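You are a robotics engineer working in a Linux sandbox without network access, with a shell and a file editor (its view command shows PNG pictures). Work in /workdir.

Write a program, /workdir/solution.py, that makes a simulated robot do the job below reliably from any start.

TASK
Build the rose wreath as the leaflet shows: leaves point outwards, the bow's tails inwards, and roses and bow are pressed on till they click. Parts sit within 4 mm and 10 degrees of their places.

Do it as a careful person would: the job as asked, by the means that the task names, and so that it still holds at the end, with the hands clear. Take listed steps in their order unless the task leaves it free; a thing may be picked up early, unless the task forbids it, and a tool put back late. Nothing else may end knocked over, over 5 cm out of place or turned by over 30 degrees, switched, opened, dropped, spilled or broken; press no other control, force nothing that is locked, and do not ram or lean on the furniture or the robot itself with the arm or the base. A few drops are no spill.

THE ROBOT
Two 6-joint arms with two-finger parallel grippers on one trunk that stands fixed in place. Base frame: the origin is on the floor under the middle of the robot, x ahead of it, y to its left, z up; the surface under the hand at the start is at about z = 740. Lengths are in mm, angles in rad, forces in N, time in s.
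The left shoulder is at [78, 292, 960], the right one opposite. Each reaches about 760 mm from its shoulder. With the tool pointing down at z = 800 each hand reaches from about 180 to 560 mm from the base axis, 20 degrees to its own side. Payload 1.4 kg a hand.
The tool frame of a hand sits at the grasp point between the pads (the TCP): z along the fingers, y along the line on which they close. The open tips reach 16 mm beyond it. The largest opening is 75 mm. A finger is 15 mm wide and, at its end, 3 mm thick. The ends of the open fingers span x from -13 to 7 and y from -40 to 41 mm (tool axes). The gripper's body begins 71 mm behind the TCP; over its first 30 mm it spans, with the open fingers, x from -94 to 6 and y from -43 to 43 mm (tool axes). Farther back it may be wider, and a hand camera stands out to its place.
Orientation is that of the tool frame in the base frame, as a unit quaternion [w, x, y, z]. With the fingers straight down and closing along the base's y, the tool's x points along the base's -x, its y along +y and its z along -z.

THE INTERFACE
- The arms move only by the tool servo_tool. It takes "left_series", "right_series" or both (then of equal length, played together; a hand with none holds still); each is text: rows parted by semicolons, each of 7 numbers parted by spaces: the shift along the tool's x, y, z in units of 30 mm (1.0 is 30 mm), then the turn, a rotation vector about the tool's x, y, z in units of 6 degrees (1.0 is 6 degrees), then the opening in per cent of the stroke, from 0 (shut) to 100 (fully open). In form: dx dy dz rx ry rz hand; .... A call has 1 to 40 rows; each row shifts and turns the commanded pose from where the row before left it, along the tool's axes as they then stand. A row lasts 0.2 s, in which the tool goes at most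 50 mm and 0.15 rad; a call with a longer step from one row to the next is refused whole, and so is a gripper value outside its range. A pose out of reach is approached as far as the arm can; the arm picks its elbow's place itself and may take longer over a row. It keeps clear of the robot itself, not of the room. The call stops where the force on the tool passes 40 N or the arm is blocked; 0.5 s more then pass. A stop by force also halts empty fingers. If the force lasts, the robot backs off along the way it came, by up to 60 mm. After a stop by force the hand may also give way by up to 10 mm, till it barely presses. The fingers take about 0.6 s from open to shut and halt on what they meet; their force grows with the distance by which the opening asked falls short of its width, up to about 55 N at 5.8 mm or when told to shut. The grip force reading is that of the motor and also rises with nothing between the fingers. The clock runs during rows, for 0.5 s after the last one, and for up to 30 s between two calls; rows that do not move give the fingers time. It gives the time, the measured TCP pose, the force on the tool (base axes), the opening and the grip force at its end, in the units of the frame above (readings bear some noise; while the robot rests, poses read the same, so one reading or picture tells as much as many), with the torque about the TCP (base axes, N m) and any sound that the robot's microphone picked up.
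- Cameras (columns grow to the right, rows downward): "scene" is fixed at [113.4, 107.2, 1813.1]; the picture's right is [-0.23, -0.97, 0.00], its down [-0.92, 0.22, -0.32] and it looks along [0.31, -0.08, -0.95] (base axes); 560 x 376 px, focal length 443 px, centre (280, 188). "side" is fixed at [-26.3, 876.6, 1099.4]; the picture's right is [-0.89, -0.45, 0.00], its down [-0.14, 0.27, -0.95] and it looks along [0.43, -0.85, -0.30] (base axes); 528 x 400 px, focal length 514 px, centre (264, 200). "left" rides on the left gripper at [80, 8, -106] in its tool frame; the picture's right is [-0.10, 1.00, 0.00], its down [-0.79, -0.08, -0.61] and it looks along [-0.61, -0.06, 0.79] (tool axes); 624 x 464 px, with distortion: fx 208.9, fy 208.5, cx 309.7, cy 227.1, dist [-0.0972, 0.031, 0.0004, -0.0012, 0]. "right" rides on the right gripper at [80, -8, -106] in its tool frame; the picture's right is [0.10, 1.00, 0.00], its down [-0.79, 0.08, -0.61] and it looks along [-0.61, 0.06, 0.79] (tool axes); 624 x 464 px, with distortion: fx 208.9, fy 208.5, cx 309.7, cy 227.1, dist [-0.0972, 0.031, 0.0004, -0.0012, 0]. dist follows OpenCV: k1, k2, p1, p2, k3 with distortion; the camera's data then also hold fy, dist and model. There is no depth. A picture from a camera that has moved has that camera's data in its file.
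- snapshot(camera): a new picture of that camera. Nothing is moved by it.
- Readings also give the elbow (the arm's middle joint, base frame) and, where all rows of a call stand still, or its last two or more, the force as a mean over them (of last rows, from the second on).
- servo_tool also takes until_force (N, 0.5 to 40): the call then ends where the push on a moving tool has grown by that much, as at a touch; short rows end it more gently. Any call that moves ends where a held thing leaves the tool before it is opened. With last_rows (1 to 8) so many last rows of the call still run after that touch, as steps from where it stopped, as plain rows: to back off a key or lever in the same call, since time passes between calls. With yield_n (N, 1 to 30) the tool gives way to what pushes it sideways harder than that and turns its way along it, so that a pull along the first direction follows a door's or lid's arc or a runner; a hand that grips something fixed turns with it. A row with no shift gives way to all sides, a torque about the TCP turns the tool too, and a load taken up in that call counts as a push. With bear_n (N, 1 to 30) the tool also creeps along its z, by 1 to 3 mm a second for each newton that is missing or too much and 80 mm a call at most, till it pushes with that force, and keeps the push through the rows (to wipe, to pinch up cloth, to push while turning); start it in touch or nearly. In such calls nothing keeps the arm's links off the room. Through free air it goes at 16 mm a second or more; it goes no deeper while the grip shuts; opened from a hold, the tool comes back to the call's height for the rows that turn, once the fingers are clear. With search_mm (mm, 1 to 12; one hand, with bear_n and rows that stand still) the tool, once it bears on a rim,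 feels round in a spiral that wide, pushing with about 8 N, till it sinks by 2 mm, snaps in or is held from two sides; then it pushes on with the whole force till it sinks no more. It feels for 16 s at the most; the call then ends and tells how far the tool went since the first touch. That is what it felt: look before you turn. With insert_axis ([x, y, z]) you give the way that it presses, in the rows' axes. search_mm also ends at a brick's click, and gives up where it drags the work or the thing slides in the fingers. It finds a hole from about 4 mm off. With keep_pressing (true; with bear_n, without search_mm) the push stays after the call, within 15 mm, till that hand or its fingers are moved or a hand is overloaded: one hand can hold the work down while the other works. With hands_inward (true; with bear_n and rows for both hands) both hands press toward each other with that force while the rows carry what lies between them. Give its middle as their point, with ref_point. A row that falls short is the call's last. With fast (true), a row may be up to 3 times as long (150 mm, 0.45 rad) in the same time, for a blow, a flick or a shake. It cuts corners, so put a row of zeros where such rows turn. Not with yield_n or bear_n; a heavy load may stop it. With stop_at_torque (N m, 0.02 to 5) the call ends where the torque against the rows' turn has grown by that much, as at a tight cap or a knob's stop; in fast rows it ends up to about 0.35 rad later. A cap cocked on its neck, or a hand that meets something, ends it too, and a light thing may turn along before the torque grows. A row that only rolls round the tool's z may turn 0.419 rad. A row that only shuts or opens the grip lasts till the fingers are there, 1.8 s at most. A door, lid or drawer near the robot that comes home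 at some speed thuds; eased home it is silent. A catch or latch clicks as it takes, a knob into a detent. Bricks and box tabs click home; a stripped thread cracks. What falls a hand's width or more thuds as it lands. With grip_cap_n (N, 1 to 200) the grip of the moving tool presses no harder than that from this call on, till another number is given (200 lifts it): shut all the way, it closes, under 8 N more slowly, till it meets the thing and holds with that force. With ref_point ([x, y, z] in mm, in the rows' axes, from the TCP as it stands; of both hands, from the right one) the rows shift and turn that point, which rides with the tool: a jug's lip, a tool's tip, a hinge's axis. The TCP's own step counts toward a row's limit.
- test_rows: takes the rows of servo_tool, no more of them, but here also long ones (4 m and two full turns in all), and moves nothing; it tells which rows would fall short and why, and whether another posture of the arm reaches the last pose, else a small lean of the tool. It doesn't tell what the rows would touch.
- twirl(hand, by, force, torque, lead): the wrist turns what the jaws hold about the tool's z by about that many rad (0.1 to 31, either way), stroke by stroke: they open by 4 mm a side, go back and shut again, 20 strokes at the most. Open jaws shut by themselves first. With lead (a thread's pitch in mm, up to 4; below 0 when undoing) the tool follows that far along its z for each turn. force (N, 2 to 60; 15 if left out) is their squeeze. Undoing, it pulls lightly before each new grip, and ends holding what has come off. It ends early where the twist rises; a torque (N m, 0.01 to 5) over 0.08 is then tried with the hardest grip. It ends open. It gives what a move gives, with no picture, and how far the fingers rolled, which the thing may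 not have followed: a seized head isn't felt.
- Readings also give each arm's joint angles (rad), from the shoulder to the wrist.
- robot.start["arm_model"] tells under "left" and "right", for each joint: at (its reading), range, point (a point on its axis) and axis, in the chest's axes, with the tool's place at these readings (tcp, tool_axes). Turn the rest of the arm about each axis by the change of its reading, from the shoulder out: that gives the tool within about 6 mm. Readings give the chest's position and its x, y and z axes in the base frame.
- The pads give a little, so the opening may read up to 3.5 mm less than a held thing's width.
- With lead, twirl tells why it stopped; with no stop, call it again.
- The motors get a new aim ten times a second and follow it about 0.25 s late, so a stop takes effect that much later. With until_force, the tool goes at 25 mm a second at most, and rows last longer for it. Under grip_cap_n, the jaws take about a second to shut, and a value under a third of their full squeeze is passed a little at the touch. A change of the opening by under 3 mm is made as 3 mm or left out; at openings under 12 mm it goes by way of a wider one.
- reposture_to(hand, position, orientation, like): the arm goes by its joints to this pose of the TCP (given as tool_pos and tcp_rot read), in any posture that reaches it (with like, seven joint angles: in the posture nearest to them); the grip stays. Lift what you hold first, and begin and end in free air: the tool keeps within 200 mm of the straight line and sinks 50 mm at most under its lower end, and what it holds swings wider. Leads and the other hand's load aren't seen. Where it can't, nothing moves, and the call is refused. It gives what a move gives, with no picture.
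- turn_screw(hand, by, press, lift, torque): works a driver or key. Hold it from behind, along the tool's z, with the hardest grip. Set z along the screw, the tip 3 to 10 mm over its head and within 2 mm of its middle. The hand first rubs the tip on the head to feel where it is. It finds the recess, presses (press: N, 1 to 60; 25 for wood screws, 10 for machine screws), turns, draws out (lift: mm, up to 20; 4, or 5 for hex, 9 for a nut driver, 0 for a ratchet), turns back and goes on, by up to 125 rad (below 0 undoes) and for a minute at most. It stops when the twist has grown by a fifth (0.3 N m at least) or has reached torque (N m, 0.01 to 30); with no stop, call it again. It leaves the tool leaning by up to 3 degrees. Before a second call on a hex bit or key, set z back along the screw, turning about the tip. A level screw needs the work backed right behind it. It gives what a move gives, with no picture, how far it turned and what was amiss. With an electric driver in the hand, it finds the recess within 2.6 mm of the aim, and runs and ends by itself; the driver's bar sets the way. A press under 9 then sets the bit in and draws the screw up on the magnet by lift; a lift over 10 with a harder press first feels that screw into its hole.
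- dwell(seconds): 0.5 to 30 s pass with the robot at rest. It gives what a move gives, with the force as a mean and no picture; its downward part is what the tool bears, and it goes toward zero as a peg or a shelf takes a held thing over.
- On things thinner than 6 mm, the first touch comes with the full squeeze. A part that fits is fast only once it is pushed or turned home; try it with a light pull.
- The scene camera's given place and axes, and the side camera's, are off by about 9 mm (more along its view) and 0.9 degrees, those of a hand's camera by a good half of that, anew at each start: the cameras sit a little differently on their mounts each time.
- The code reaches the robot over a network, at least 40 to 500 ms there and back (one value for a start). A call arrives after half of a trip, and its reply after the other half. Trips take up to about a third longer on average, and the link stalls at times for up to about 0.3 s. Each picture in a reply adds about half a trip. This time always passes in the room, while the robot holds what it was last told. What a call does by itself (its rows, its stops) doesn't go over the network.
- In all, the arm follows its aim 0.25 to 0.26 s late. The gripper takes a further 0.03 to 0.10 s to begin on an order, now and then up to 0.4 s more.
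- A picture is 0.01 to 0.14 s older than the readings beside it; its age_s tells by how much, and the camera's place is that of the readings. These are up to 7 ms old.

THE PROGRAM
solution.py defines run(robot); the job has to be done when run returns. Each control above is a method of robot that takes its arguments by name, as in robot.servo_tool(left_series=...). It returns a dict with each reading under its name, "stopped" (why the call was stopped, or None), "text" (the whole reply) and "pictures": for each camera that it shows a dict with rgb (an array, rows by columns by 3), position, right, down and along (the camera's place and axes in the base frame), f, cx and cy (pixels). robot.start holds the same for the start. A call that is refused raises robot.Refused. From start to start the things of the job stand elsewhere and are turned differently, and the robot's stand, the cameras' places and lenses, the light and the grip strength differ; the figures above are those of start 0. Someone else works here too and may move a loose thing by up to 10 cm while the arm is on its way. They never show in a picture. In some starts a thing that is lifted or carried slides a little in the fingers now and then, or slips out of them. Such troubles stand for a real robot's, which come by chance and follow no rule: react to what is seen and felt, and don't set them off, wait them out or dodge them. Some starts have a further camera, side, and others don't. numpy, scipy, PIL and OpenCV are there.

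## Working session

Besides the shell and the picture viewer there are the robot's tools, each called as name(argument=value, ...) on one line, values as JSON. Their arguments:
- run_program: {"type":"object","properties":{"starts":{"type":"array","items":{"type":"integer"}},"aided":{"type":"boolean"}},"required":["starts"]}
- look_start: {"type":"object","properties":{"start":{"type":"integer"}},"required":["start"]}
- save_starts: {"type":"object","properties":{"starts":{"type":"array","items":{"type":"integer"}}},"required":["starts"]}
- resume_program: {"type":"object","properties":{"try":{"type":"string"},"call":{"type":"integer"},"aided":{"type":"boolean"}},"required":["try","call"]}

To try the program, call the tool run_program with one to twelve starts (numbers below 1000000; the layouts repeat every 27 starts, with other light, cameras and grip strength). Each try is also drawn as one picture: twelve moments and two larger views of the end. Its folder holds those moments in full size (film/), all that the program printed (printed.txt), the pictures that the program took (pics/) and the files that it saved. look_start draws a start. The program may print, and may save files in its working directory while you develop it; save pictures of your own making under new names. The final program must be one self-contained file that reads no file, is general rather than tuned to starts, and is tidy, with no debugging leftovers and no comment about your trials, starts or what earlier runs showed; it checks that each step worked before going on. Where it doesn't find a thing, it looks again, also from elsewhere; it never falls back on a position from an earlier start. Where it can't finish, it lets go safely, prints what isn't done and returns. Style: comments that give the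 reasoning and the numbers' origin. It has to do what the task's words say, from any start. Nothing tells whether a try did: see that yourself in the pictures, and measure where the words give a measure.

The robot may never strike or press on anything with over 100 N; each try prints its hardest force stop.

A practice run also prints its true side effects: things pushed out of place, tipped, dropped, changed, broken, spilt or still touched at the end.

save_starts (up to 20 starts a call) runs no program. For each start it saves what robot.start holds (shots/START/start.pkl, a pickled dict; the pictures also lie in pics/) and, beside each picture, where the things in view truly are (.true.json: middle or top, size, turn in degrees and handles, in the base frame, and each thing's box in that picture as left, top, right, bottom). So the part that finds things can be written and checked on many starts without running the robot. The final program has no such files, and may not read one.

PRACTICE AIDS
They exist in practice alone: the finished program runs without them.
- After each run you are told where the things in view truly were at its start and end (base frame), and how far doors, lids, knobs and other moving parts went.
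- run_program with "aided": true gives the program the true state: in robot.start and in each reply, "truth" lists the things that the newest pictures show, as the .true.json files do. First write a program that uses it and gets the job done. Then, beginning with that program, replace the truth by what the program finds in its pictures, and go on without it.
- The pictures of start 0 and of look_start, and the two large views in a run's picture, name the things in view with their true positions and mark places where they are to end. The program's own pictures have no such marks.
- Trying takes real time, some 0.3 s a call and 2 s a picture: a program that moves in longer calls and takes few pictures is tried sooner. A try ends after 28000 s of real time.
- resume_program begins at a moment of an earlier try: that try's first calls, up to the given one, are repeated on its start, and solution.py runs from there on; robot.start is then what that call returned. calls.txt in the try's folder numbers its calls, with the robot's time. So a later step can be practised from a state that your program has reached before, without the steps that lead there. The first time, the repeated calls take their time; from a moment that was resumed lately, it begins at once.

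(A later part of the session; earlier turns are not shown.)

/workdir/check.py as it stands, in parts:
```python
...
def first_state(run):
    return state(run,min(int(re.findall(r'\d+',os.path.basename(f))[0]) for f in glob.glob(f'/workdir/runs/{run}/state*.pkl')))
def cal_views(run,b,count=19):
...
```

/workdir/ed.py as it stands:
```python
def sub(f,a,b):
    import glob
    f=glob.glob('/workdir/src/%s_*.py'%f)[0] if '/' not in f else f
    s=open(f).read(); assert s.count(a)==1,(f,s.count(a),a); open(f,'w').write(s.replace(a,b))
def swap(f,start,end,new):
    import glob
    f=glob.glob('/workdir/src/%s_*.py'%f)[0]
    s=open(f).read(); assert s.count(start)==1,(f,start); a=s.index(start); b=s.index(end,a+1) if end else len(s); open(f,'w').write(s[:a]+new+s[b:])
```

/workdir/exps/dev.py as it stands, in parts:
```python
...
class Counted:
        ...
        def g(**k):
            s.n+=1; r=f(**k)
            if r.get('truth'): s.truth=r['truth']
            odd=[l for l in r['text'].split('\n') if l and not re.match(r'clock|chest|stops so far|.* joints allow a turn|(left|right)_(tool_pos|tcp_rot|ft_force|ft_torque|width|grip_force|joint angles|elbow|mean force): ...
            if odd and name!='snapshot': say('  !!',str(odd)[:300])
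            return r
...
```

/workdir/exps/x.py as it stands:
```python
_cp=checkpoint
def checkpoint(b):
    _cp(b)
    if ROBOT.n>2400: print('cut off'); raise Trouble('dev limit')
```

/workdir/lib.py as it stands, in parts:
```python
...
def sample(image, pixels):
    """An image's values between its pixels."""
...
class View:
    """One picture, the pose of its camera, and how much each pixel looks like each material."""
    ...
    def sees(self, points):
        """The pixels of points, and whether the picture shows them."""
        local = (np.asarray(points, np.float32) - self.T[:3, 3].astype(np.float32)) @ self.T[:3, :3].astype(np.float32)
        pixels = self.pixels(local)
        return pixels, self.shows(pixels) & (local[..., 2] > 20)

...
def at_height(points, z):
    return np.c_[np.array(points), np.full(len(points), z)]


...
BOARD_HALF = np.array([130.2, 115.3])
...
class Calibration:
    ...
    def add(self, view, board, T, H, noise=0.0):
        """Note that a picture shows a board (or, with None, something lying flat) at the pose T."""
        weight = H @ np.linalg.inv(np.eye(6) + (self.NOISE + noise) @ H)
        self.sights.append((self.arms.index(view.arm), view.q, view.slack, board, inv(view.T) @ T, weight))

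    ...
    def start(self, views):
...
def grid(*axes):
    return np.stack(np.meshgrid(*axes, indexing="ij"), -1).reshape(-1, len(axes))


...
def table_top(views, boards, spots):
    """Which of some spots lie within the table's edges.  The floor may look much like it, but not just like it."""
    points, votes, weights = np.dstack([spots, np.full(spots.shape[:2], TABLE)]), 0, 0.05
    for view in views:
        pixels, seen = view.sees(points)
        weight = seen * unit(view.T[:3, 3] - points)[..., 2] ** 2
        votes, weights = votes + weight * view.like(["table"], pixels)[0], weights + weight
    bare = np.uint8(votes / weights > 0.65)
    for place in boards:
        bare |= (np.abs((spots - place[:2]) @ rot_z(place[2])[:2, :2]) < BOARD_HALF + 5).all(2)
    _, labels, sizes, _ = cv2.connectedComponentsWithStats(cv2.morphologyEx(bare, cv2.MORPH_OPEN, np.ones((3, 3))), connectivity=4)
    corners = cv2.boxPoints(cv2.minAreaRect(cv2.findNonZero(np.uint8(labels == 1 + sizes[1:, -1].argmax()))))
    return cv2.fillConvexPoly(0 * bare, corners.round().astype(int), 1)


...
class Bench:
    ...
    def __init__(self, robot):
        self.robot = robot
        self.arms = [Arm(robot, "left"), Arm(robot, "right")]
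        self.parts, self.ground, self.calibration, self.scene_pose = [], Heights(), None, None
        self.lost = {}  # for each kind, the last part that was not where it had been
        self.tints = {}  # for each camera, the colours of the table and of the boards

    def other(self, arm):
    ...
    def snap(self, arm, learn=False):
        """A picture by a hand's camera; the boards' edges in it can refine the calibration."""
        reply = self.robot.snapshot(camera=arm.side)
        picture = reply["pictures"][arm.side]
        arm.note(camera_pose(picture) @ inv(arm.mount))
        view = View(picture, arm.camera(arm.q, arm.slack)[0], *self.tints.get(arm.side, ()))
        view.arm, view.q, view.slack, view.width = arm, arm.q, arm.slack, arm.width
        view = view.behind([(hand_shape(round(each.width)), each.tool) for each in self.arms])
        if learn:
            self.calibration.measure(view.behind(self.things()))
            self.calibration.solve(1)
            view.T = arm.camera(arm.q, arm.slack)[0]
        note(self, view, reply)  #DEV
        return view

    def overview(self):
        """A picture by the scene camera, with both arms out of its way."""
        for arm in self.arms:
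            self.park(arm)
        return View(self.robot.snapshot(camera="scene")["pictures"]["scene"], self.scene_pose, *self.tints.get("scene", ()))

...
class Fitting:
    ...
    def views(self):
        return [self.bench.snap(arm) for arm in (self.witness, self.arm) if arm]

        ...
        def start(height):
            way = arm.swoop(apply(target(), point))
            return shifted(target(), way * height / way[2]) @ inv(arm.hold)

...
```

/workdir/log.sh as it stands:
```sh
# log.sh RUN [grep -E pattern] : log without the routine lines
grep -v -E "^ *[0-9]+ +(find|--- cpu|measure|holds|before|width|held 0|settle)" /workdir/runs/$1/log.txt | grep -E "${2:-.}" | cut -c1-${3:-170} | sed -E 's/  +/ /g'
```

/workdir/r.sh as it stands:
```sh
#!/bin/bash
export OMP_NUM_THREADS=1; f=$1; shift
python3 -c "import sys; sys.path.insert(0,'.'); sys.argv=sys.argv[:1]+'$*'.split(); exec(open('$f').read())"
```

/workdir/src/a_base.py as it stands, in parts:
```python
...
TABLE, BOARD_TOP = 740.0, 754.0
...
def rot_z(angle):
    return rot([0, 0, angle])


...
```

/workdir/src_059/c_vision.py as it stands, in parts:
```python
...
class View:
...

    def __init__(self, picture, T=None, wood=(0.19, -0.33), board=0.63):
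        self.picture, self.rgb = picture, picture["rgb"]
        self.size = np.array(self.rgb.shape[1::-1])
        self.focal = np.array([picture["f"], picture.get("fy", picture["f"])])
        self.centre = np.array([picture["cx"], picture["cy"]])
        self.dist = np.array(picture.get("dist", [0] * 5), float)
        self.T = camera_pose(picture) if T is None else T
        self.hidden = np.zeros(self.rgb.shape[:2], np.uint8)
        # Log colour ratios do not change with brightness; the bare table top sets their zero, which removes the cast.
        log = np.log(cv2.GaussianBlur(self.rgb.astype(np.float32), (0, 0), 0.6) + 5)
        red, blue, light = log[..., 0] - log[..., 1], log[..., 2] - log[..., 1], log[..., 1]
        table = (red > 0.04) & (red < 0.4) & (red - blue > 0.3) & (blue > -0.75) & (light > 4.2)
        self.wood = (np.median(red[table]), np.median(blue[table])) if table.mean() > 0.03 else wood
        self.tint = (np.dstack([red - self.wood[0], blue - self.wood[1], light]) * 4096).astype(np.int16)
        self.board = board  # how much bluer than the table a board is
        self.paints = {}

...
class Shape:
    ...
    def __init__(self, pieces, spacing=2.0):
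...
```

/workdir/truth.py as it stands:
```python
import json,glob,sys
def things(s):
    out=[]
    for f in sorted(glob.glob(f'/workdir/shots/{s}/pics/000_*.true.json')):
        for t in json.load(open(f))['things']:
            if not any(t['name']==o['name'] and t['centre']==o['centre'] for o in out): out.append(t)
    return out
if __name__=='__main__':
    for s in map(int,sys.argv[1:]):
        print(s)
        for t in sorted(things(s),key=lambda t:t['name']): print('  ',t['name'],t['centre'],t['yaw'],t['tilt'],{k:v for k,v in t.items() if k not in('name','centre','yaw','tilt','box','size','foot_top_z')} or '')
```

View /workdir/tmp/g.png

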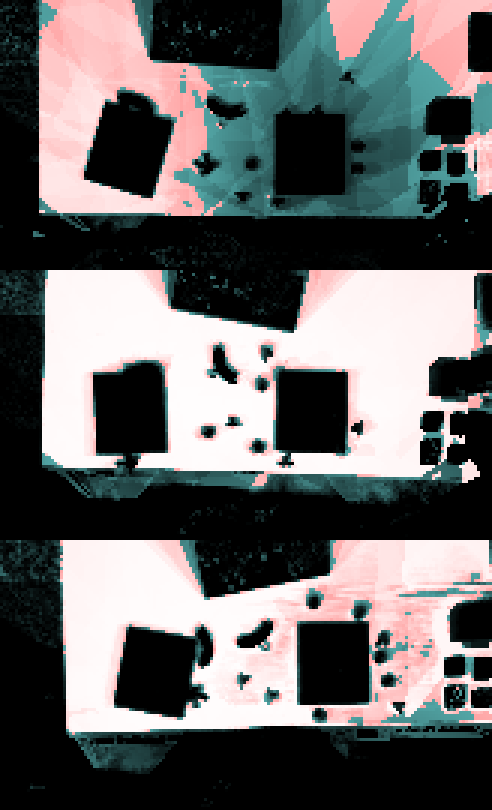

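```bash
cd /workdir; cat > tmp/t.py <<'E'
from check import *
import lib, numpy as np, cv2, sys
run='059_start86'
b = first_state(run); views=cal_views(run,b)
print(b.bench.tints)
for v in views:
    log = np.log(cv2.GaussianBlur(v.rgb.astype(np.float32), (0, 0), 0.6) + 5)
    red, blue, light = log[..., 0] - log[..., 1], log[..., 2] - log[..., 1], log[..., 1]
    table = (red > 0.04) & (red < 0.4) & (red - blue > 0.3) & (blue > -0.75) & (light > 4.2)
    pts=at_height(grid(np.arange(300,650,10),np.arange(-60,200,10)),740)
    px,seen=v.sees(pts)
    s=np.median(sample(np.dstack([red,blue,light]),px[seen]),0) if seen.any() else 0
    print(getattr(getattr(v,'arm',None),'side','scene'), np.round(v.wood,2), '%.2f'%table.mean(), np.round(s,2))
ims=[cv2.resize(v.rgb,(416,309)) for v in (views[1],views[4],views[10],views[11],views[13],views[15])]
cv2.imwrite('tmp/g.png', np.vstack([np.hstack(ims[:3]),np.hstack(ims[3:])])[...,::-1])
E
./r.sh tmp/t.py
```

```text
{'scene': (array([ 0.21, -0.31], dtype=float32), np.float32(0.4428711)), 'left': (array([ 0.17, -0.29], dtype=float32), np.float32(0.4633789)), 'right': (array([ 0.19, -0.33]), np.float32(0.7199707))}
scene [ 0.21 -0.31] 0.39 [ 0.19 -0.27  5.24]
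left [ 0.17 -0.29] 0.31 [ 0.17 -0.28  4.97]
left [ 0.18 -0.3 ] 0.18 0
left [ 0.18 -0.3 ] 0.24 [ 0.17 -0.3   4.87]
left [ 0.17 -0.29] 0.31 [ 0.17 -0.28  4.96]
left [ 0.18 -0.31] 0.27 [ 0.18 -0.28  4.88]
left [ 0.17 -0.29] 0.27 [ 0.17 -0.29  4.92]
left [ 0.17 -0.29] 0.42 [ 0.17 -0.29  4.88]
left [ 0.17 -0.29] 0.33 [ 0.17 -0.28  4.97]
left [ 0.17 -0.28] 0.16 0
right [ 0.19 -0.33] 0.01 [ 0.05 -0.21  5.38]
right [ 0.19 -0.33] 0.01 [ 0.04 -0.21  5.43]
right [ 0.19 -0.33] 0.02 [ 0.04 -0.21  5.45]
right [ 0.19 -0.33] 0.01 [ 0.05 -0.21  5.3 ]
right [ 0.19 -0.33] 0.01 [ 0.04 -0.2   5.4 ]
right [ 0.19 -0.33] 0.03 [ 0.04 -0.21  5.42]
right [ 0.19 -0.33] 0.01 [ 0.04 -0.21  5.27]
right [ 0.19 -0.33] 0.01 [ 0.04 -0.2   5.39]
right [ 0.19 -0.33] 0.01 0
```

View /workdir/tmp/g.png

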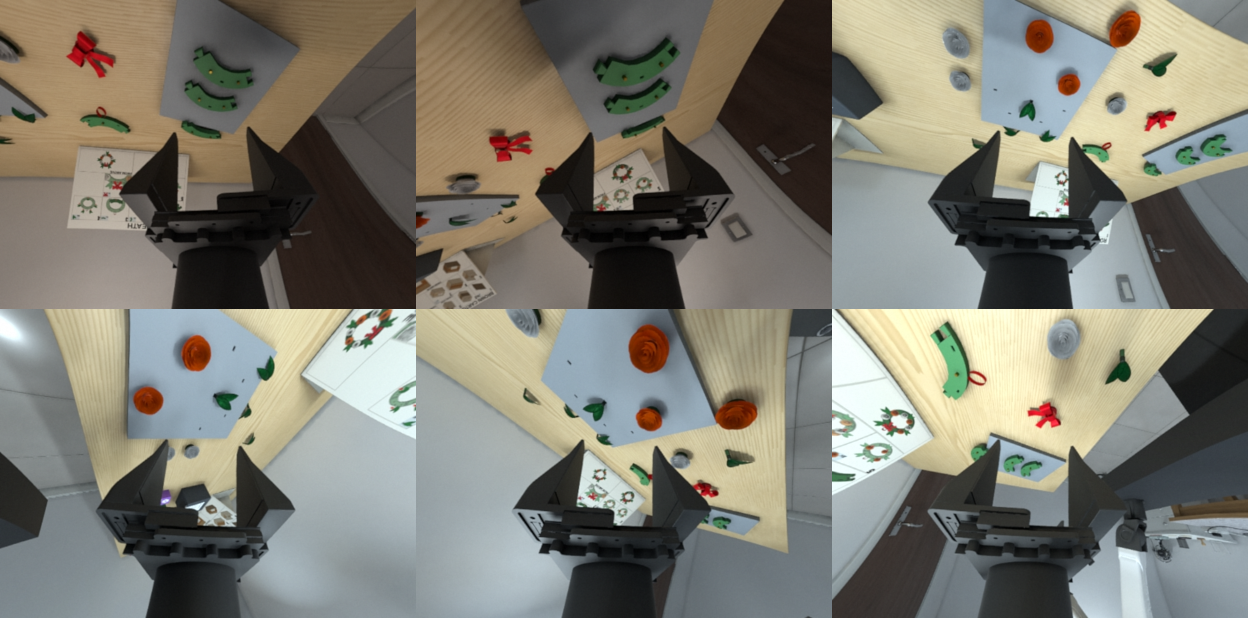

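```bash
cd /workdir; cat > tmp/t.py <<'E'
from check import *
import lib, numpy as np, cv2, sys, json, glob
from PIL import Image
def load(f):
    d=json.load(open(f[:-3]+'json')); d['rgb']=np.array(Image.open(f).convert('RGB')); return d
seen_=set(); rows=[]
for d in sorted(glob.glob('runs/*'))[::-1]+sorted(glob.glob('shots/*')):
    s=d.split('start')[-1].split('/')[-1]
    if s in seen_ or not glob.glob(d+'/pics/000_left.png'): continue
    seen_.add(s); line=s.rjust(4)
    for cam in ('scene','left','right'):
        v=View(load(d+'/pics/000_%s.png'%cam))
        log = np.log(cv2.GaussianBlur(v.rgb.astype(np.float32), (0, 0), 0.6) + 5)
        red, blue, light = log[..., 0] - log[..., 1], log[..., 2] - log[..., 1], log[..., 1]
        px,seen=v.sees(at_height(grid(np.arange(300,650,10),np.arange(-480,500,10)),740))
        t=sample(np.dstack([red,blue,light]),px[seen])
        y=t[:,0]-t[:,1]; lit=t[:,2]>np.percentile(t[:,2],50)
        sel=(y>np.percentile(y,60))
        w=np.median(t[sel],0)
        sel2=lit&(y>np.median(y[lit])); w2=np.median(t[sel2],0)
        frac=(np.hypot(*(t[:,:2]-w[:2]).T)<0.1).mean()
        line+=' | %5.2f %5.2f  %5.2f %5.2f %4.1f f%.2f  %5.2f %5.2f'%(*v.wood,*w,frac,*w2[:2])
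        rows.append([*v.wood,*w,frac,*w2[:2]])
    if max(abs(r[0]-r[2])+abs(r[1]-r[3]) for r in rows[-3:])>0.06 or min(r[5] for r in rows[-3:])<0.3: print(line)
rows=np.array(rows); print(len(seen_)); print(np.percentile(rows,[0,5,50,95,100],axis=0).round(2))
E
./r.sh tmp/t.py
```

```text
  86 |  0.21 -0.31   0.21 -0.29  5.2 f0.51   0.21 -0.29 |  0.17 -0.29   0.17 -0.29  4.8 f0.56   0.18 -0.30 |  0.10 -0.26   0.05 -0.22  5.4 f0.55   0.05 -0.22
  49 |  0.17 -0.35   0.09 -0.33  5.4 f0.39   0.05 -0.32 |  0.15 -0.33   0.16 -0.35  5.2 f0.55   0.16 -0.35 |  0.19 -0.34   0.19 -0.36  5.3 f0.51   0.19 -0.36
  12 |  0.10 -0.22   0.09 -0.18  5.3 f0.52   0.09 -0.18 |  0.19 -0.33   0.08 -0.20  5.3 f0.56   0.08 -0.20 |  0.11 -0.23   0.11 -0.23  5.2 f0.54   0.11 -0.23
  18 |  0.12 -0.27   0.06 -0.24  5.5 f0.49   0.06 -0.25 |  0.13 -0.26   0.12 -0.25  5.3 f0.50   0.11 -0.25 |  0.12 -0.27   0.11 -0.28  5.3 f0.60   0.11 -0.28
64
[[ 0.08 -0.36  0.05 -0.38  4.84  0.32  0.05 -0.39]
 [ 0.1  -0.33  0.09 -0.33  5.09  0.42  0.08 -0.33]
 [ 0.15 -0.27  0.14 -0.27  5.25  0.53  0.14 -0.27]
 [ 0.2  -0.21  0.2  -0.19  5.4   0.62  0.2  -0.2 ]
 [ 0.24 -0.2   0.25 -0.17  5.48  0.64  0.25 -0.17]]
```

```bash
cd /workdir; cat > tmp/e.py <<'E'
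from ed import *
sub('c','def __init__(self, picture, T=None, wood=(0.19, -0.33), board=0.63):','def __init__(self, picture, T=None, wood=None, board=0.0):')
swap('c','        red, blue, light = log[..., 0] - log[..., 1]','        self.board = board','''        tint = np.dstack([log[..., 0] - log[..., 1], log[..., 2] - log[..., 1], log[..., 1]])
        if wood is None:  # a third or more of the table before the robot is bare, and only a few parts on it are yellower
            pixels, seen = self.sees(at_height(grid(np.arange(300, 650, 10), np.arange(-480, 500, 10)), TABLE))
            samples = sample(tint, pixels[seen])[:, :2]
            wood = np.median(samples[np.argsort(samples @ [-1, 1])[:len(samples) * 2 // 5]], 0)
        table = (np.hypot(tint[..., 0] - wood[0], tint[..., 1] - wood[1]) < 0.14) & (tint[..., 2] > 4.2)
        self.wood = np.median(tint[table, :2], 0) if table.mean() > 0.03 else wood
        self.tint = ((tint - np.r_[self.wood, 0].astype(np.float32)) * 4096).astype(np.int16)
''')
sub('h','''        self.tints = {}  # for each camera, the colours of the table and of the boards
''','''        # For each camera, the colour of the table and, once it is known, that of the boards.
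        self.tints = {name: (View(robot.start["pictures"][name]).wood,) for name in ("scene", "left", "right")}
''')
sub('h','*self.tints.get(arm.side, ()))','*self.tints[arm.side])')
sub('h','*self.tints.get("scene", ()))','*self.tints["scene"])')
sub('fa','''    _, labels, sizes, _ = cv2.connectedComponentsWithStats(cv2.morphologyEx(bare, cv2.MORPH_OPEN, np.ones((3, 3))), connectivity=4)
    corners = cv2.boxPoints(cv2.minAreaRect(cv2.findNonZero(np.uint8(labels == 1 + sizes[1:, -1].argmax()))))
''','''    labels = cv2.connectedComponents(cv2.morphologyEx(np.uint8(bare | covered), cv2.MORPH_OPEN, np.ones((3, 3))), connectivity=4)[1]
    corners = cv2.boxPoints(cv2.minAreaRect(cv2.findNonZero(np.uint8(np.isin(labels, labels[covered]) & (labels > 0)))))
''')
sub('fa','''    bare = np.uint8(votes / weights > 0.65)
    for place in boards:
        bare |= (np.abs((spots - place[:2]) @ rot_z(place[2])[:2, :2]) < BOARD_HALF + 5).all(2)
''','''    bare = votes / weights > 0.65
    covered = np.any([(np.abs((spots - place[:2]) @ rot_z(place[2])[:2, :2]) < BOARD_HALF + 5).all(2) for place in boards], 0)
''')
sub('fa','return cv2.fillConvexPoly(0 * bare,','return cv2.fillConvexPoly(np.zeros(bare.shape, np.uint8),')
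E
cat ed.py; ./r.sh tmp/e.py; sed -n 28,52p src/c_vision.py; python3 build.py exps/dev.py exps/x.py; cat findtest.py; ./log.sh 059_start82 | head -120
```

```text
def sub(f,a,b):
    import glob
    f=glob.glob('/workdir/src/%s_*.py'%f)[0] if '/' not in f else f
    s=open(f).read(); assert s.count(a)==1,(f,s.count(a),a); open(f,'w').write(s.replace(a,b))
def swap(f,start,end,new):
    import glob
    f=glob.glob('/workdir/src/%s_*.py'%f)[0]
    s=open(f).read(); assert s.count(start)==1,(f,start); a=s.index(start); b=s.index(end,a+1) if end else len(s); open(f,'w').write(s[:a]+new+s[b:])
    def __init__(self, picture, T=None, wood=None, board=0.0):
        self.picture, self.rgb = picture, picture["rgb"]
        self.size = np.array(self.rgb.shape[1::-1])
        self.focal = np.array([picture["f"], picture.get("fy", picture["f"])])
        self.centre = np.array([picture["cx"], picture["cy"]])
        self.dist = np.array(picture.get("dist", [0] * 5), float)
        self.T = camera_pose(picture) if T is None else T
        self.hidden = np.zeros(self.rgb.shape[:2], np.uint8)
        # Log colour ratios do not change with brightness; the bare table top sets their zero, which removes the cast.
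        log = np.log(cv2.GaussianBlur(self.rgb.astype(np.float32), (0, 0), 0.6) + 5)
        tint = np.dstack([log[..., 0] - log[..., 1], log[..., 2] - log[..., 1], log[..., 1]])
        if wood is None:  # a third or more of the table before the robot is bare, and only a few parts on it are yellower
            pixels, seen = self.sees(at_height(grid(np.arange(300, 650, 10), np.arange(-480, 500, 10)), TABLE))
            samples = sample(tint, pixels[seen])[:, :2]
            wood = np.median(samples[np.argsort(samples @ [-1, 1])[:len(samples) * 2 // 5]], 0)
        table = (np.hypot(tint[..., 0] - wood[0], tint[..., 1] - wood[1]) < 0.14) & (tint[..., 2] > 4.2)
        self.wood = np.median(tint[table, :2], 0) if table.mean() > 0.03 else wood
        self.tint = ((tint - np.r_[self.wood, 0].astype(np.float32)) * 4096).astype(np.int16)
        self.board = board  # how much bluer than the table a board is
        self.paints = {}

    def like(self, names, pixels):
        """For each material named, how much these pixels look like it, from 0 to 1."""
        red, blue, light = np.moveaxis(sample(self.tint, pixels) / 4096, -1, 0)
        green = lambda: ramp(red + 0.45 * np.clip(blue, 0, 1), -0.12, -0.36)
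import sys,time
from dev import *
from truth import things
NAME={'looped':'looped wreath arc','plain':'plain wreath arc','leaf':'leaf sprig','orange':'wreath rose','white':'wreath rose','bow':'satin bow'}
CEN={'looped':[91.3,-1.6,10.8],'plain':[74.5,-1.6,10.8],'leaf':[21.5,0,4.5],'orange':[0,0,16],'white':[0,0,16],'bow':[-18.5,0,14.4]}
def compare(found,start,verbose=False):
    tr=[t for t in things(start%27) if t['name'] in NAME.values()]; rows=[]
    for k,T in found:
        c=apply(T,CEN[k]); t=min([t for t in tr if t['name']==NAME[k]],key=lambda t:np.linalg.norm(c-t['centre']))
        yaw=heading_of(T)/DEG-(0 if k=='leaf' else 90)
        rows.append((k,t,c-t['centre'],np.arccos(np.clip(T[2,2],-1,1))/DEG-t['tilt'],0 if k in ROSES or t['tilt']>50 else (yaw-t['yaw']+180)%360-180))
    X=np.array([r[1]['centre'] for r in rows]); D=np.array([r[2] for r in rows]); m=np.median(D,0); bad=[]
    for k,t,d,dt,dy in rows:
        if verbose or np.linalg.norm(d-m)>7 or abs(dt)>12 or abs(dy)>10: bad.append('%s %s t%d d%s dt%d dy%d'%(k,t['centre'],t['tilt'],(d-m).round(),dt,dy))
    miss=[(t['name'],t['centre'],t['tilt']) for t in tr if not any(r[1] is t and np.linalg.norm(r[2]-m)<25 for r in rows)]
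    return 'n%d off%s'%(len(rows),m.round())+''.join('\n    '+x for x in bad)+('\n    MISSING %s'%miss if miss else '')
def views_of(run):
    d=load(run); log=d[2][:17]; views=[]
    for l in log[1:]:
        v=View(l['pic'],l['T']); views.append(v.behind([(hand_shape(75),l['tool'])]) if 0 else v)
        cv2.fillPoly(v.hidden,[np.array([[232,195],[385,195],[480,290],[430,464],[200,464],[140,290]])],255)
    sc=View(log[0]['pic']); gs=[Guess(BOARD,lying(p),loose(1e-3,1e-5),[sc],trust=lambda P:P[:,2]>13.5) for p in d[4]]
    fit(gs,(12,8,5,3,2,2),[loose(12,.016)]); sc.T=gs[0].views[0].T
    P=np.vstack([apply(lying(p),at_height(grid(np.arange(-120,121,8),np.arange(-105,106,8)),14)) for p in d[4]])
    for grp in ([sc],views[:8],views[8:]):
        t=[v.board_tints(P) for v in grp]; m=np.median(np.concatenate(t))
        for v,x in zip(grp,t): v.board=m
        if '-v' in sys.argv: print(round(m,3),[(int(1000*(np.median(x)-m)),int(1000*(np.percentile(x,5)-m))) for x in t if len(x)>50])
    return [sc]+views,d[4]
if __name__=='__main__':
    run=sys.argv[1]; views,boards=views_of(run); t=time.time(); ground=map_table(views,boards); print(time.time()-t)
    found=find_parts(views,ground,[],[k for k,n in STOCK.items() for _ in range(n)]); print(time.time()-t)
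    for l in find_parts.log:
        if l[3]>.4 or '-v' in sys.argv: print(*l[:4],' '.join('%d%s%d'%(100*q,k,t) for q,k,t in l[4]))
    print(compare(found,int(run.split('start')[1])))
    H=ground.including([(SHAPES[k],T) for k,T in found]); im=cv2.applyColorMap(np.clip(np.sqrt(H.top-TABLE+.01)*15,0,255).astype(np.uint8),cv2.COLORMAP_JET); im[~H.table]//=3; cv2.imwrite('tmp/h_%s.png'%run,im[::-1,::-1])
 39 missing []
 39 FETCH white [411.2 117.5 755.3] tilt 1
 43 plan 3.7 left grip 0 cost 0.0 lean 4 room 0.52 at [409.9 118.5 752.9]
 50 BRING 3.7 seat None [525.7 159. 765.7] lean 2 room 0.30
 57 FETCH leaf [443.1 32.6 741.1] tilt 33
 61 plan 4.5 left grip 0 cost 0.2 lean 3 room 0.36 at [442.3 34.9 739.2]
 72 BRING 4.3 seat None [471. 217.4 761.5] lean 5 room 0.21
 79 FETCH orange [365.8 -46.4 755. ] tilt 1
 85 plan 3.7 right grip 0 cost 0.0 lean 4 room 0.54 at [366.7 -46.1 753.1]
 93 BRING 3.7 seat None [ 441.4 -165.2 778.8] lean 0 room 0.25
 100 FETCH looped [620.2 80.3 750.5] tilt 0
 105 plan 2.8 left grip 1 cost 1.1 lean 38 room 0.05 at [619.3 82.2 751.6]
 119 BRING 1.2 seat (0, 0) [440.6 16.8 758.3] lean 37 room 0.48
 131 FETCH plain [609.8 333.5 764.4] tilt 28
 135 push 5.2 instead of 12.9 left [588.6 322.1 756.5] [65. 0.6 0. ] [ 0.3 0. -0.9]
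 145 stroke [ -1.1 -6.5 12.2 -12.4 -0. 6. ] [-0.3 -1.3 0.3]
 147 stroke [ 1. -0.8 2.2 -2.5 0.4 8.1] [1.7 0.2 1.6]
 149 stroke [ 1.4 2.4 -4.7 2.7 -1.3 9.6] [ 0.5 -0.7 0.5]
 152 FETCH plain [660.1 336.6 763.9] tilt 31
 156 plan 6.2 left grip 2 cost 3.1 lean 24 room -0.00 at [644.7 343.1 751.4]
 169 BRING 1.0 seat (1, 0) [336.1 103.3 761.2] lean 23 room 0.79
 173 witness 1.1 0.0 215.0 [ 0.1 -0.8 0.5] own [-0.9 -0. 0.4]
 175 off anchor [ 0.1 -0. 0.3 -1.8 -0.7 -0.3] 0.8 False
 179 off anchor [-0. -0. -0. 0.1 0.1 -0. ] 0.1 False
 184 over 0.4 3.1
 185 sink 2.9 lead 28 [-1.2 0.9 1.4]
 186 sink 6.2 lead 38 [-1.3 0.6 1.4]
 187 sink 8.7 lead 44 [-1.2 0.8 1.5]
 189 off anchor [-0.1 -0.1 0. -0.1 0.1 -0.1] 0.1 False
 189 arc down -1 [-0.4 0.4] [0.1 1.5 7.9] [-1.2 0.8 1.5]
 194 FETCH plain [503.2 378.2 765.8] tilt 0
 200 plan 0.3 left grip 0 cost 0.2 lean 7 room 0.38 at [500.4 379. 765.2]
 209 BRING 0.8 seat (3, 0) [359.7 -51.9 758.3] lean 7 room 0.34
 213 witness 1.6 0.0 290.0 [ 0.3 -0.9 0.4] own [-0.8 -0. 0.6]
 215 off anchor [ 0.1 -0. -0.2 0.1 0.1 -0.1] 0.2 False
 219 off anchor [ 0. -0. -0. -0.2 -0.1 -0.1] 0.2 False
 222 over 0.2 2.8
 223 sink 0.2 lead 31 [-1.2 1.6 1. ]
 224 sink 6.1 lead 39 [-2.2 2.4 0.9]
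 225 sink 6.2 lead 43 [-1.8 2. 1.1]
 227 off anchor [ 0. -0. 0. 0.1 -0. -0.1] 0.1 False
 227 arc down 1 [-0.4 -0.3] [-0.3 -0.3 9.2] [-1.8 2. 1.1]
 246 FETCH plain [434.7 375.3 765.6] tilt 0
 251 plan 0.3 left grip 0 cost 0.2 lean 0 room 0.58 at [431.9 376. 765. ]
 261 BRING 0.0 seat (2, 0) [283.7 31.2 758.9] lean 0 room 0.62
 265 witness 1.3 0.0 255.0 [ 0.6 -0.7 0.4] own [-0.1 0.5 0.8]
 267 off anchor [-0.1 -0.1 -0.2 0.1 -0.2 -0.2] 0.3 False
 271 off anchor [-0. -0.1 -0.1 -0.1 0.3 0.2] 0.3 False
 281 over 1.1 2.4
 282 sink 2.6 lead 33 [-1.3 1.7 1.2]
 283 sink 7.5 lead 46 [-1.1 1.8 1.2]
 285 off anchor [-0. 0. -0. 0. 0.2 0. ] 0.1 False
 285 arc down -1 [-0.4 -0.4] [-0. 0.3 8.2] [ 3.2 0.1 14.9] [-1.1 1.8 1.2]
 290 off anchor [-0. 0. 0. 0.1 0.2 0.1] 0.2 False
 298 over 0.2 2.4
 299 sink 2.9 lead 30 [-1.6 1.9 1. ]
 300 sink 3.9 lead 40 [-1.7 1.2 2. ]
 301 sink 7.7 lead 50 [-2.3 2. 3.1]
 303 off anchor [ 0. -0. -0. 0. 0.5 0.1] 0.3 False
 303 arc down 1 [-0.3 0.4] [-0.3 -0.2 0.9] [0. 0.3 7.3] [-2.3 2. 3.1]
 327 FETCH leaf [ 430.4 -377.3 741.4] tilt 32
 332 plan 1.4 right grip 0 cost 0.2 lean 18 room 0.77 at [ 429.3 -376.3 740.7]
 346 BRING 0.3 seat (2, -1) [252.3 32. 781.5] lean 14 room 0.45
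 350 witness 1.4 0.0 290.0 [-0.2 0.8 0.5] own [-0.1 -0.3 0.9]
 352 off anchor [ 0. 0. 0.1 0.3 -0.5 -0.4] 0.3 False
 355 off anchor [ 0.2 0. -0.1 -0. -0.6 -0.2] 0.3 False
 357 over 0.1 2.6
 358 sink 1.9 lead 33 [-1. -0.7 2. ]
 359 sink 4.6 lead 43 [-0.7 -0.4 2.1]
 360 sink 4.8 lead 46 [-1.6 -0.9 2.5]
 360 leaf over [1.5 2.1] [ 2.6 1.2 -2.7]
 363 off anchor [ 0.6 -0. -0.3 -0.2 -1.3 -0. ] 0.6 False
 363 leaf [-0.2, -0.2, -2] [ 0.8 0.1 -7.6]
 366 off anchor [ 0.3 -0.1 -0.2 -0.3 -0.7 -0.1] 0.4 False
 366 leaf [0, 0, -1] [ 1.5 0.3 -9.9]
 370 FETCH leaf [675.3 -69.2 741. ] tilt 33
 375 plan 1.2 right grip 0 cost 0.2 lean 41 room 0.13 at [672.5 -67.7 742.4]
 391 BRING 0.1 seat (3, 1) [365.9 -84.1 780.1] lean 8 room 0.64
 395 witness 1.2 0.0 255.0 [-0.1 0.9 0.5] own [-0.2 -0.3 0.9]
 397 off anchor [ 0.3 1. -1.3 1.3 -0.1 0.6] 1.0 False
 401 off anchor [-0. -0.2 -0.1 -0.5 0.1 -0.1] 0.3 False
 407 over 0.1 3.1
 408 sink 2.9 lead 31 [-2. -3.2 1.5]
 409 sink 3.2 lead 40 [-1.3 -1.8 2.2]
 409 leaf over [1.5 2.1] [ 2.4 1.8 -0.6]
 412 off anchor [ 0.1 -0.2 -0.3 -0.7 0.1 -0.3] 0.4 False
 412 leaf [-0.45, -0.45, -1.8] [ 1.9 0.7 -3.3]
 415 off anchor [-0.1 -0.1 0. -0.1 -0.1 0.1] 0.3 False
 415 leaf [-0.2, -0.2, -2] [ 0.5 -0.4 -8.1]
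 418 off anchor [-0.1 0. 0. 0.1 -0.1 0.1] 0.2 False
 418 leaf [0, 0, -1] [ 0.6 0.1 -9.7]
 422 FETCH leaf [ 524.8 -223.8 758.6] tilt 3
 427 plan 0.3 right grip 0 cost 0.0 lean 5 room 0.26 at [ 524.2 -221.4 758.4]
 436 drawn out (np.float64(0.9841690084424132), np.float64(0.8204966664470092))
 438 BRING 0.2 seat (0, 1) [456.4 -20.7 775.7] lean 7 room 0.26
 442 witness 1.5 0.0 290.0 [0.3 0.8 0.4] own [-0.7 0. 0.7]
 444 off anchor [-0.2 0. 0.3 -0.1 0.3 0.3] 0.3 False
 451 off anchor [ 0.2 -0.1 -0.1 -0.2 -0.5 -0.2] 0.4 False
 460 over 0.4 3.1
 461 sink 0.7 lead 28 [-2. -1.7 1.7]
 462 sink 4.5 lead 37 [-1.5 -1.6 2.2]
 463 sink 5.0 lead 40 [-1.5 -1.6 1.9]
 464 sink 5.3 lead 42 [-1.8 -2. 2.2]
 465 sink 5.3 lead 44 [-1.5 -1.9 2.5]
 465 leaf over [1.5 2.1] [ 1.2 1.7 -2.7]
 468 off anchor [-0.7 0.3 0.4 0.5 0.7 -0.2] 0.7 False
 468 leaf [-0.2, -0.2, -2] [-0. 0.4 -8.4]
 471 off anchor [-0.5 0.2 0.2 0.4 0.4 -0.2] 0.6 False
 471 leaf [0, 0, -1] [ 0.2 0.5 -9.6]
 475 FETCH leaf [466. 207.9 743.3] tilt 34
 480 plan 0.6 left grip 0 cost 0.2 lean 19 room 0.36 at [466.2 206.2 741.5]
 496 BRING 0.3 seat (0, -1) [456.1 81.5 781.2] lean 14 room 0.44
 500 witness 1.4 0.0 290.0 [ 0.2 -0.9 0.5] own [-0.8 -0. 0.6]
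 502 off anchor [ 0.3 0.2 -0. -0.1 0.2 0.5] 0.3 False
 510 off anchor [ 0.1 0. -0. 0.1 -0.1 0. ] 0.2 False
 511 over 0.4 3.8
 512 sink 2.5 lead 27 [-1.3 1.3 1.8]
 513 sink 6.0 lead 37 [-1.4 1.1 1.8]
 514 sink 6.2 lead 39 [-1.7 1.1 2.2]
 514 leaf over [1.5 2.1] [ 1.6 1.3 -2.9]
```

```bash
cd /workdir; ./log.sh 059_start82 "FETCH|BRING|SETBACK|plan|push" | awk '$1>480' | head -70; cat runs/059_start82/printed.txt | head -20
```

```text
 496 BRING 0.3 seat (0, -1) [456.1 81.5 781.2] lean 14 room 0.44
 524 FETCH leaf [ 317.6 -135. 742.3] tilt 32
 529 plan 2.8 right grip 0 cost 1.4 lean 3 room 0.52 at [ 316.1 -134.2 741.8]
 540 BRING 0.5 seat (1, -1) [358.9 137.8 780.4] lean 29 room 0.36
 609 SETBACK the leaf does not sit in its place
 609 FETCH leaf [245.9 31.5 758.5] tilt 3
 614 plan 1.8 left grip 0 cost 0.0 lean 13 room 0.61 at [243.4 33.4 755.1]
 644 SETBACK the leaf was not gripped well
 644 FETCH leaf [242.8 33.3 756. ] tilt 9
 648 plan 11.4 right grip 1 cost 1.6 lean 34 room 0.24 at [234. 31.8 771.2]
 658 SETBACK the leaf was not gripped well
 658 FETCH leaf [235.1 30.4 771.3] tilt 175
 669 push 5.4 instead of 5.9 left [208.2 57.6 745.2] [ 16.8 -30.7 0. ] [-0.2 -0.5 -0.9]
 688 FETCH leaf [247.8 17.5 747.7] tilt 19
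 693 plan 6.8 left grip 0 cost 0.2 lean 13 room 0.67 at [256.6 12.4 752.4]
 702 BRING 4.2 seat None [463.1 217.8 761.8] lean 5 room 0.54
 719 FETCH leaf [467.8 207.8 746.3] tilt 34
 724 plan 1.8 left grip 0 cost 0.0 lean 16 room 0.68 at [467. 208.2 757.8]
 735 BRING 0.6 seat (2, 1) [239.4 32.1 774.3] lean 13 room 0.62
 741 SETBACK the wreath is not seen
 741 BRING 0.6 seat (2, 1) [239.4 32.1 774.3] lean 13 room 0.62
 785 SETBACK the leaf does not sit in its place
 785 FETCH leaf [234.2 22.7 759. ] tilt 0
 789 plan 3.3 right grip 0 cost 0.6 lean 13 room 0.52 at [233.4 21.1 752.6]
 818 BRING 0.4 seat (2, -1) [236.1 21.2 779.9] lean 23 room 0.44
 858 SETBACK the leaf does not sit in its place
 858 FETCH leaf [229.7 17.5 758.4] tilt 0
 862 plan 6.1 right grip 0 cost 0.1 lean 25 room 0.43 at [228.9 18.3 751.7]
 872 BRING 5.1 seat None [ 519.2 -168.7 771.3] lean 3 room 0.26
 886 FETCH leaf [ 522.7 -176.2 762.5] tilt 34
 940 SETBACK the leaf is not where it was
1003 SETBACK no leaf is found
1003 FETCH white [ 585.9 -126.6 770.1] tilt 1
1009 plan 4.3 right grip 0 cost 0.0 lean 22 room 0.21 at [ 584.7 -124.9 770.3]
1023 BRING 4.1 seat None [ 524. -257.1 778. ] lean 21 room 0.34
1040 FETCH leaf [ 522.7 -176.2 762.5] tilt 34
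1096 SETBACK the leaf is not where it was
1157 SETBACK no leaf is found
1157 FETCH leaf [ 522.7 -176.2 762.5] tilt 34
1217 SETBACK the leaf is not where it was
1283 SETBACK no leaf is found
1283 FETCH leaf [ 522.7 -176.2 762.5] tilt 34
1345 SETBACK the leaf is not where it was
1413 SETBACK no leaf is found
1413 FETCH leaf [ 522.7 -176.2 762.5] tilt 34
1469 SETBACK the leaf is not where it was
1534 SETBACK no leaf is found
In doubt: the plain arc on quarter 2.
Setback: the leaf does not sit in its place
Setback: the leaf was not gripped well
Setback: the leaf was not gripped well
Setback: the wreath is not seen
Setback: the leaf does not sit in its place
Setback: the leaf does not sit in its place
Setback: the leaf is not where it was
Setback: no leaf is found
Setback: the leaf is not where it was
Setback: no leaf is found
Setback: the leaf is not where it was
Setback: no leaf is found
Setback: the leaf is not where it was
Setback: no leaf is found
Setback: the leaf is not where it was
Setback: no leaf is found
Not done: the five leaves, the orange roses, the white roses, the bow.
BAD arc1 19.8/107 z+0, arc2 116.1/17 z+0, arc3 142.1/134 z+14, leaf3 14.0/0 z+14, rose1 168.9/0 z+0 (11)
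```

```bash
cd /workdir; awk '$1>=540 && $1<=660' runs/059_start82/log.txt | grep -vE "cpu|settle|sink|off anchor" | sed -E 's/  +/ /g' | cut -c1-210
```

```text
 540 held 0 [-0. -0.2 -0.4 -1.1 0.7 0. ] [181.] [208.]
 540 BRING 0.5 seat (1, -1) [358.9 137.8 780.4] lean 29 room 0.36
 544 witness 1.5 0.0 290.0 [-0.3 0.8 0.5] own [-0.1 -0.8 0.5]
 546 measure [ 0. -0.2 0. -0.2 -0.2 -0.3] [ 57. 179.] [116. 203.] ring 0.81 [ 0.2 -0.1 1. ] [-0.1 -0.2 0.8] [-0.2 -0.8 0.9] [-0.2 -0.6 0.7]
 551 measure [-0. -0.1 -0. -0.3 0. 0. ] [ 44. 177.] [131. 203.] ring 0.78 [0.2 0.5 0.5] [0. 0.3 0.5] [0.4 0.3 0.4] [0.2 0.1 0.4]
 551 over 0.3 4.0
 554 leaf over [1.5 2.1] [ 1.1 1.9 -2.4]
 557 measure [ 0. 0.2 -0. 0.2 0.1 -0. ] [ 34. 165.] [131. 205.] ring 0.78 [-1.2 -0.9 -0.8] [-1.3 -1. -0.7] [-1. -0.8 -0.6] [-1.1 -0.7 -0.6]
 557 leaf [-0.45, -0.45, -1.8] [ 2.8 1.7 -4.2]
 560 measure [ 0.1 -0.4 0.2 -0.3 -0.3 -0.2] [ 14. 142.] [ 78. 209.] ring 0.81 [-0.8 0.3 0.2] [-0.8 -0.4 0.2] [-0.5 -0.2 0.1] [-0.8 -0.5 0.2]
 560 leaf [-0.2, -0.2, -2] [ 0.7 0.4 -10.1]
 561 !! ["right hand out of reach, approached as far as the arm can: row 1 (row 1: the arm can't take that pose from this posture; short by 0.0 mm and 0.052 rad)"]
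 564 measure [-0. 0.7 1.5 -3.2 -1.5 0.1] [ 12. 157.] [123. 211.] ring 0.82 [0.9 0.8 0.4] [0.5 0.9 0.5] [1.2 0.7 0.2] [1. 0.4 0.2]
 564 holds leaf 1 [-0.2 0.4 1. ] [-1.5 3.2 -0. ]
 569 measure [-0.3 0.8 -0.1 1.3 2.4 0.2] [184. 154.] [243. 225.] ring 0.80 [-0.4 0.6 -1. ] [ 0. 0.3 -1.2] [-0.4 1.1 -0.9] [-0.1 0.9 -0.9]
 569 holds leaf 0 [0.1 0.2 0.9] [0.1 2.7 0.3]
 569 measure [ 1.1 -0.2 0.6 -2.4 1.7 -0.6] [230. 310.] [336. 401.] ring 0.80 [0.2 0.4 0.3] [-0.1 0.5 0.3] [0.2 0.4 0.2] [0. 0.4 0.2]
 569 holds leaf 0 [ 0.5 -0.9 0.2] [-1.4 2.7 -0.6]
 573 measure [-0.4 -3.1 -0.3 -0.6 -0.2 -0.5] [379. 295.] [412. 347.] ring 0.73 [-1. -2. -0.1] [-1.3 -2.1 0.1] [-0.3 -1.8 0.2]
 573 holds plain 1 [-0.6 0.4 -0.5] [-0.1 0.6 0. ]
 573 measure [-0.6 0.5 0.4 -2.9 -1.7 0.4] [206. 244.] [285. 342.] ring 0.77 [ 0.2 -0.5 -0.2] [-0.1 0.2 -0.3] [ 0.3 -0.5 -0.3] [-0.1 -0.8 -0.4]
 573 holds leaf 1 [0.3 0.4 0.7] [-1.8 2.9 0.2]
 578 measure [ 0.7 1.9 -0.1 0.3 -0.1 0.2] [367. 377.] [399. 407.] ring 0.83 [0.1 0.8 0.3] [0.2 1.1 0.2] [0.1 0.8 0.2]
 578 holds plain 3 [-0.5 0.3 -0.4] [0.2 0.4 0. ]
 578 measure [ 0. -0.6 0.4 4. -1.4 0.7] [332. 233.] [377. 317.] ring 0.86 [ 0.5 0.4 -0.3] [ 0.3 0.3 -0.3] [ 0. -0.1 -0.5] [ 0.2 0.5 -0.4]
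 578 holds leaf 3 [0.5 0. 1. ] [1.3 4. 0.8]
 583 measure [-1.2 -0.9 -0.2 -0.2 -5.7 -0.4] [377. 352.] [432. 398.] ring 0.89 [-1.2 -1.6 -0.3] [-1. -1.2 -0.4] [-1.6 -1.2 -0.2]
 583 holds plain 2 [-0.1 -0. 0.1] [ 0.1 5.7 -0.2]
 583 measure [ 0.1 -0. 0.2 -0.2 -5.8 -0.2] [367. 345.] [421. 389.] ring 0.88 [-0.1 -0.1 0. ] [-0. -0.1 0. ] [-0.1 -0. 0.1]
 583 holds plain 2 [-0.1 0. 0.1] [ 0.1 5.8 -0.2]
 587 measure [ 1.3 2.3 -0.1 0.1 -5.2 0.2] [344. 309.] [381. 358.] ring 0.81 [ 1. 3. -0.6] [ 1. 2.7 -0.4] [ 1.2 3. -0.4]
 587 holds plain 2 [-0.1 0.4 0.2] [-0.2 5.4 0.1]
 587 measure [ 0.1 -0.2 0.2 0.1 -5.4 -0. ] [345. 323.] [383. 366.] ring 0.84 [-0. 0. 0.] [-0. 0. 0.] [-0. 0.1 0. ]
 587 holds plain 2 [-0.1 0.3 0.2] [-0.2 5.4 0. ]
 595 measure [ 0.3 -1.5 0.9 -0.3 -5.4 -0.2] [379. 342. 475.] [452. 385. 516.] ring 0.90 [ 0.3 -1.6 1. ] [ 0.3 -1.4 0.9] [ 0.3 -1.7 0.9]
 595 holds plain 2 [-0.1 0. 0.2] [ 0.2 5.4 -0.1]
 595 measure [ 0.1 -0.1 0.2 -0.2 -5.3 -0.1] [385. 345. 482.] [456. 391. 514.] ring 0.90 [-0. -0. -0.] [-0. -0. 0.] [-0. -0. -0.]
 595 holds plain 2 [-0.1 0.1 0.2] [ 0.1 5.3 -0.1]
 595 measure [-2.2 -1.1 -3.5 -0.4 -7.8 -0.1] [250. 323.] [398. 493.] ring 0.82 [-1.1 -1.2 -0.6] [-1.1 -1. -0.5] [-1.2 -1.3 -0.6] [-0.8 -1.1 -0.2]
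 595 holds leaf 2 [ 1.4 0.4 -3.3] [0.2 7.8 0.4]
 595 measure [-1.5 -0.4 -3.3 -0.3 -7.8 0.4] [250. 330.] [398. 499.] ring 0.83 [-0. -0.1 0. ] [-0. -0.1 0. ] [-0. -0. 0.] [ 0. -0.1 0.1]
 595 holds leaf 2 [ 1.5 0.4 -3.4] [0.1 7.8 0.4]
 601 measure [-1.8 0.5 -2.5 0.3 -7.8 0.3] [220. 274.] [306. 366.] ring 0.82 [-0.2 0.6 0.8] [0.2 0.3 0.9] [-0.2 0.7 0.8] [-0.1 0.6 0.8]
 601 holds leaf 2 [ 1.6 0.1 -3.3] [-0.4 7.8 0.2]
 601 measure [-1.6 -0.1 -3.3 0.3 -7.7 0.2] [221. 273.] [306. 373.] ring 0.82 [-0. 0. -0.] [ 0. 0. -0.] [ 0. 0. -0.] [ 0. 0. -0.]
 601 holds leaf 2 [ 1.6 0.1 -3.3] [-0.4 7.7 0.2]
 609 measure [ 0.2 -0.3 -3.7 -0.4 -8.9 0.2] [215. 245. 181.] [257. 322. 277.] ring 0.82 [ 1.9 0.1 -0.2] [ 1.1 -0. -0.1] [ 2.2 -0.1 -0.3] [ 1.7 -0.2 -0.4]
 609 holds leaf 2 [ 1.5 -0.3 -3.3] [ 0.4 8.8 -0.3]
 609 measure [-1.4 0.2 -3.2 -0.4 -8.9 -0.2] [214. 248. 184.] [255. 328. 276.] ring 0.82 [ 0.1 -0. 0. ] [ 0.1 -0. 0. ] [ 0.2 -0.1 0. ] [ 0.1 -0.1 0.1]
 609 holds leaf 2 [ 1.5 -0.3 -3.3] [ 0.3 8.9 -0.3]
 609 SETBACK the leaf does not sit in its place
 609 FETCH leaf [245.9 31.5 758.5] tilt 3
 614 measure [-3.8 1.9 -3.4 -0.1 -7.6 -0.2] [212. 260.] [289. 373.] ring 0.83 [-2.4 1. -0.4] [-1.9 1.5 -0.4] [-2.9 1.3 -0.1] [-2.4 1.7 0. ]
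 614 holds leaf 2 [ 1.4 0.2 -3.5] [-0.1 7.8 0.5]
 614 measure [-1.5 -0.1 -3.6 0. -7.9 0.5] [221. 263.] [292. 366.] ring 0.85 [-0. -0. 0.] [ 0. 0. -0.] [-0.1 0. -0. ] [-0. 0.1 -0. ]
 614 holds leaf 2 [ 1.5 0.3 -3.6] [-0.2 7.9 0.5]
 614 plan 1.8 left grip 0 cost 0.0 lean 13 room 0.61 at [243.4 33.4 755.1]
 618 before [-0.6 -0. 0.9] [130.] [137.] 0.54
 622 width 36.0 37.2 [-0.9 -0.1 0. ] [1. 0. 0.3]
 625 drawn out (np.float64(0.9122546494927287), np.float64(0.0))
 629 drawn out (np.float64(0.9122546494927287), np.float64(0.0))
 633 drawn out (np.float64(0.9122546494927287), np.float64(0.0))
 637 drawn out (np.float64(0.9122546494927287), np.float64(0.0))
 641 drawn out (np.float64(0.9122546494927287), np.float64(0.024401153907976106))
 644 SETBACK the leaf was not gripped well
 644 FETCH leaf [242.8 33.3 756. ] tilt 9
 648 measure [-2.8 -1. 1. 1.1 0.3 0.8] [20. 28.] [340. 288.] ring 0.50 [-0.6 2. 0.4] [-1.9 0.6 0.8] [ 0.1 -0.1 0.4] [-1.6 -0.4 0.4]
 648 measure [-2.4 -0.6 0.6 1.2 -1.7 0.4] [24. 34.] [342. 287.] ring 0.52 [-0.2 1. 0.1] [-1. 0.3 -0. ] [0.6 0.2 0. ] [-0.2 -0.5 -0.1]
 648 plan 11.4 right grip 1 cost 1.6 lean 34 room 0.24 at [234. 31.8 771.2]
 651 before [ 1.1 -1.4 0.1] [104.] [163.] 0.69
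 656 width 0.0 6.9 [-0.4 -0.1 0.1] [ 0.5 0. -0.2]
 658 SETBACK the leaf was not gripped well
 658 FETCH leaf [235.1 30.4 771.3] tilt 175
```

```bash
cd /workdir; grep -E "holds (plain|leaf) 2" runs/059_start82/log.txt | head -12 | cut -c1-120; cat raw.py; python3 seen.py 059_start82 420 363,366,369,583,587,595 3
```

```text
 308     holds plain 2 [-0.7  0.5  0.1] [-0.2  0.3  2. ]
 327     holds plain 2 [-0.4  0.5 -0.3] [-0.   1.1  2.2]
 370     holds leaf 2 [0.7 0.2 1.1] [ 0.2  2.9 -0.1]
 583     holds plain 2 [-0.1 -0.   0.1] [ 0.1  5.7 -0.2]
 583     holds plain 2 [-0.1  0.   0.1] [ 0.1  5.8 -0.2]
 587     holds plain 2 [-0.1  0.4  0.2] [-0.2  5.4  0.1]
 587     holds plain 2 [-0.1  0.3  0.2] [-0.2  5.4  0. ]
 595     holds plain 2 [-0.1  0.   0.2] [ 0.2  5.4 -0.1]
 595     holds plain 2 [-0.1  0.1  0.2] [ 0.1  5.3 -0.1]
 595     holds leaf 2 [ 1.4  0.4 -3.3] [0.2 7.8 0.4]
 595     holds leaf 2 [ 1.5  0.4 -3.4] [0.1 7.8 0.4]
 601     holds leaf 2 [ 1.6  0.1 -3.3] [-0.4  7.8  0.2]
from seen import *
ims=[]
for c in sys.argv[2].split(','):
    p=picture(sys.argv[1],int(c)); im=gamma(bgr(p['rgb']),.8); ims.append(cv2.rotate(im,cv2.ROTATE_180) if 'dist' in p else im)
montage(ims,'tmp/a.png',min(len(ims),int(sys.argv[3]) if len(sys.argv)>3 else 2),labels=sys.argv[2].split(','))
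```

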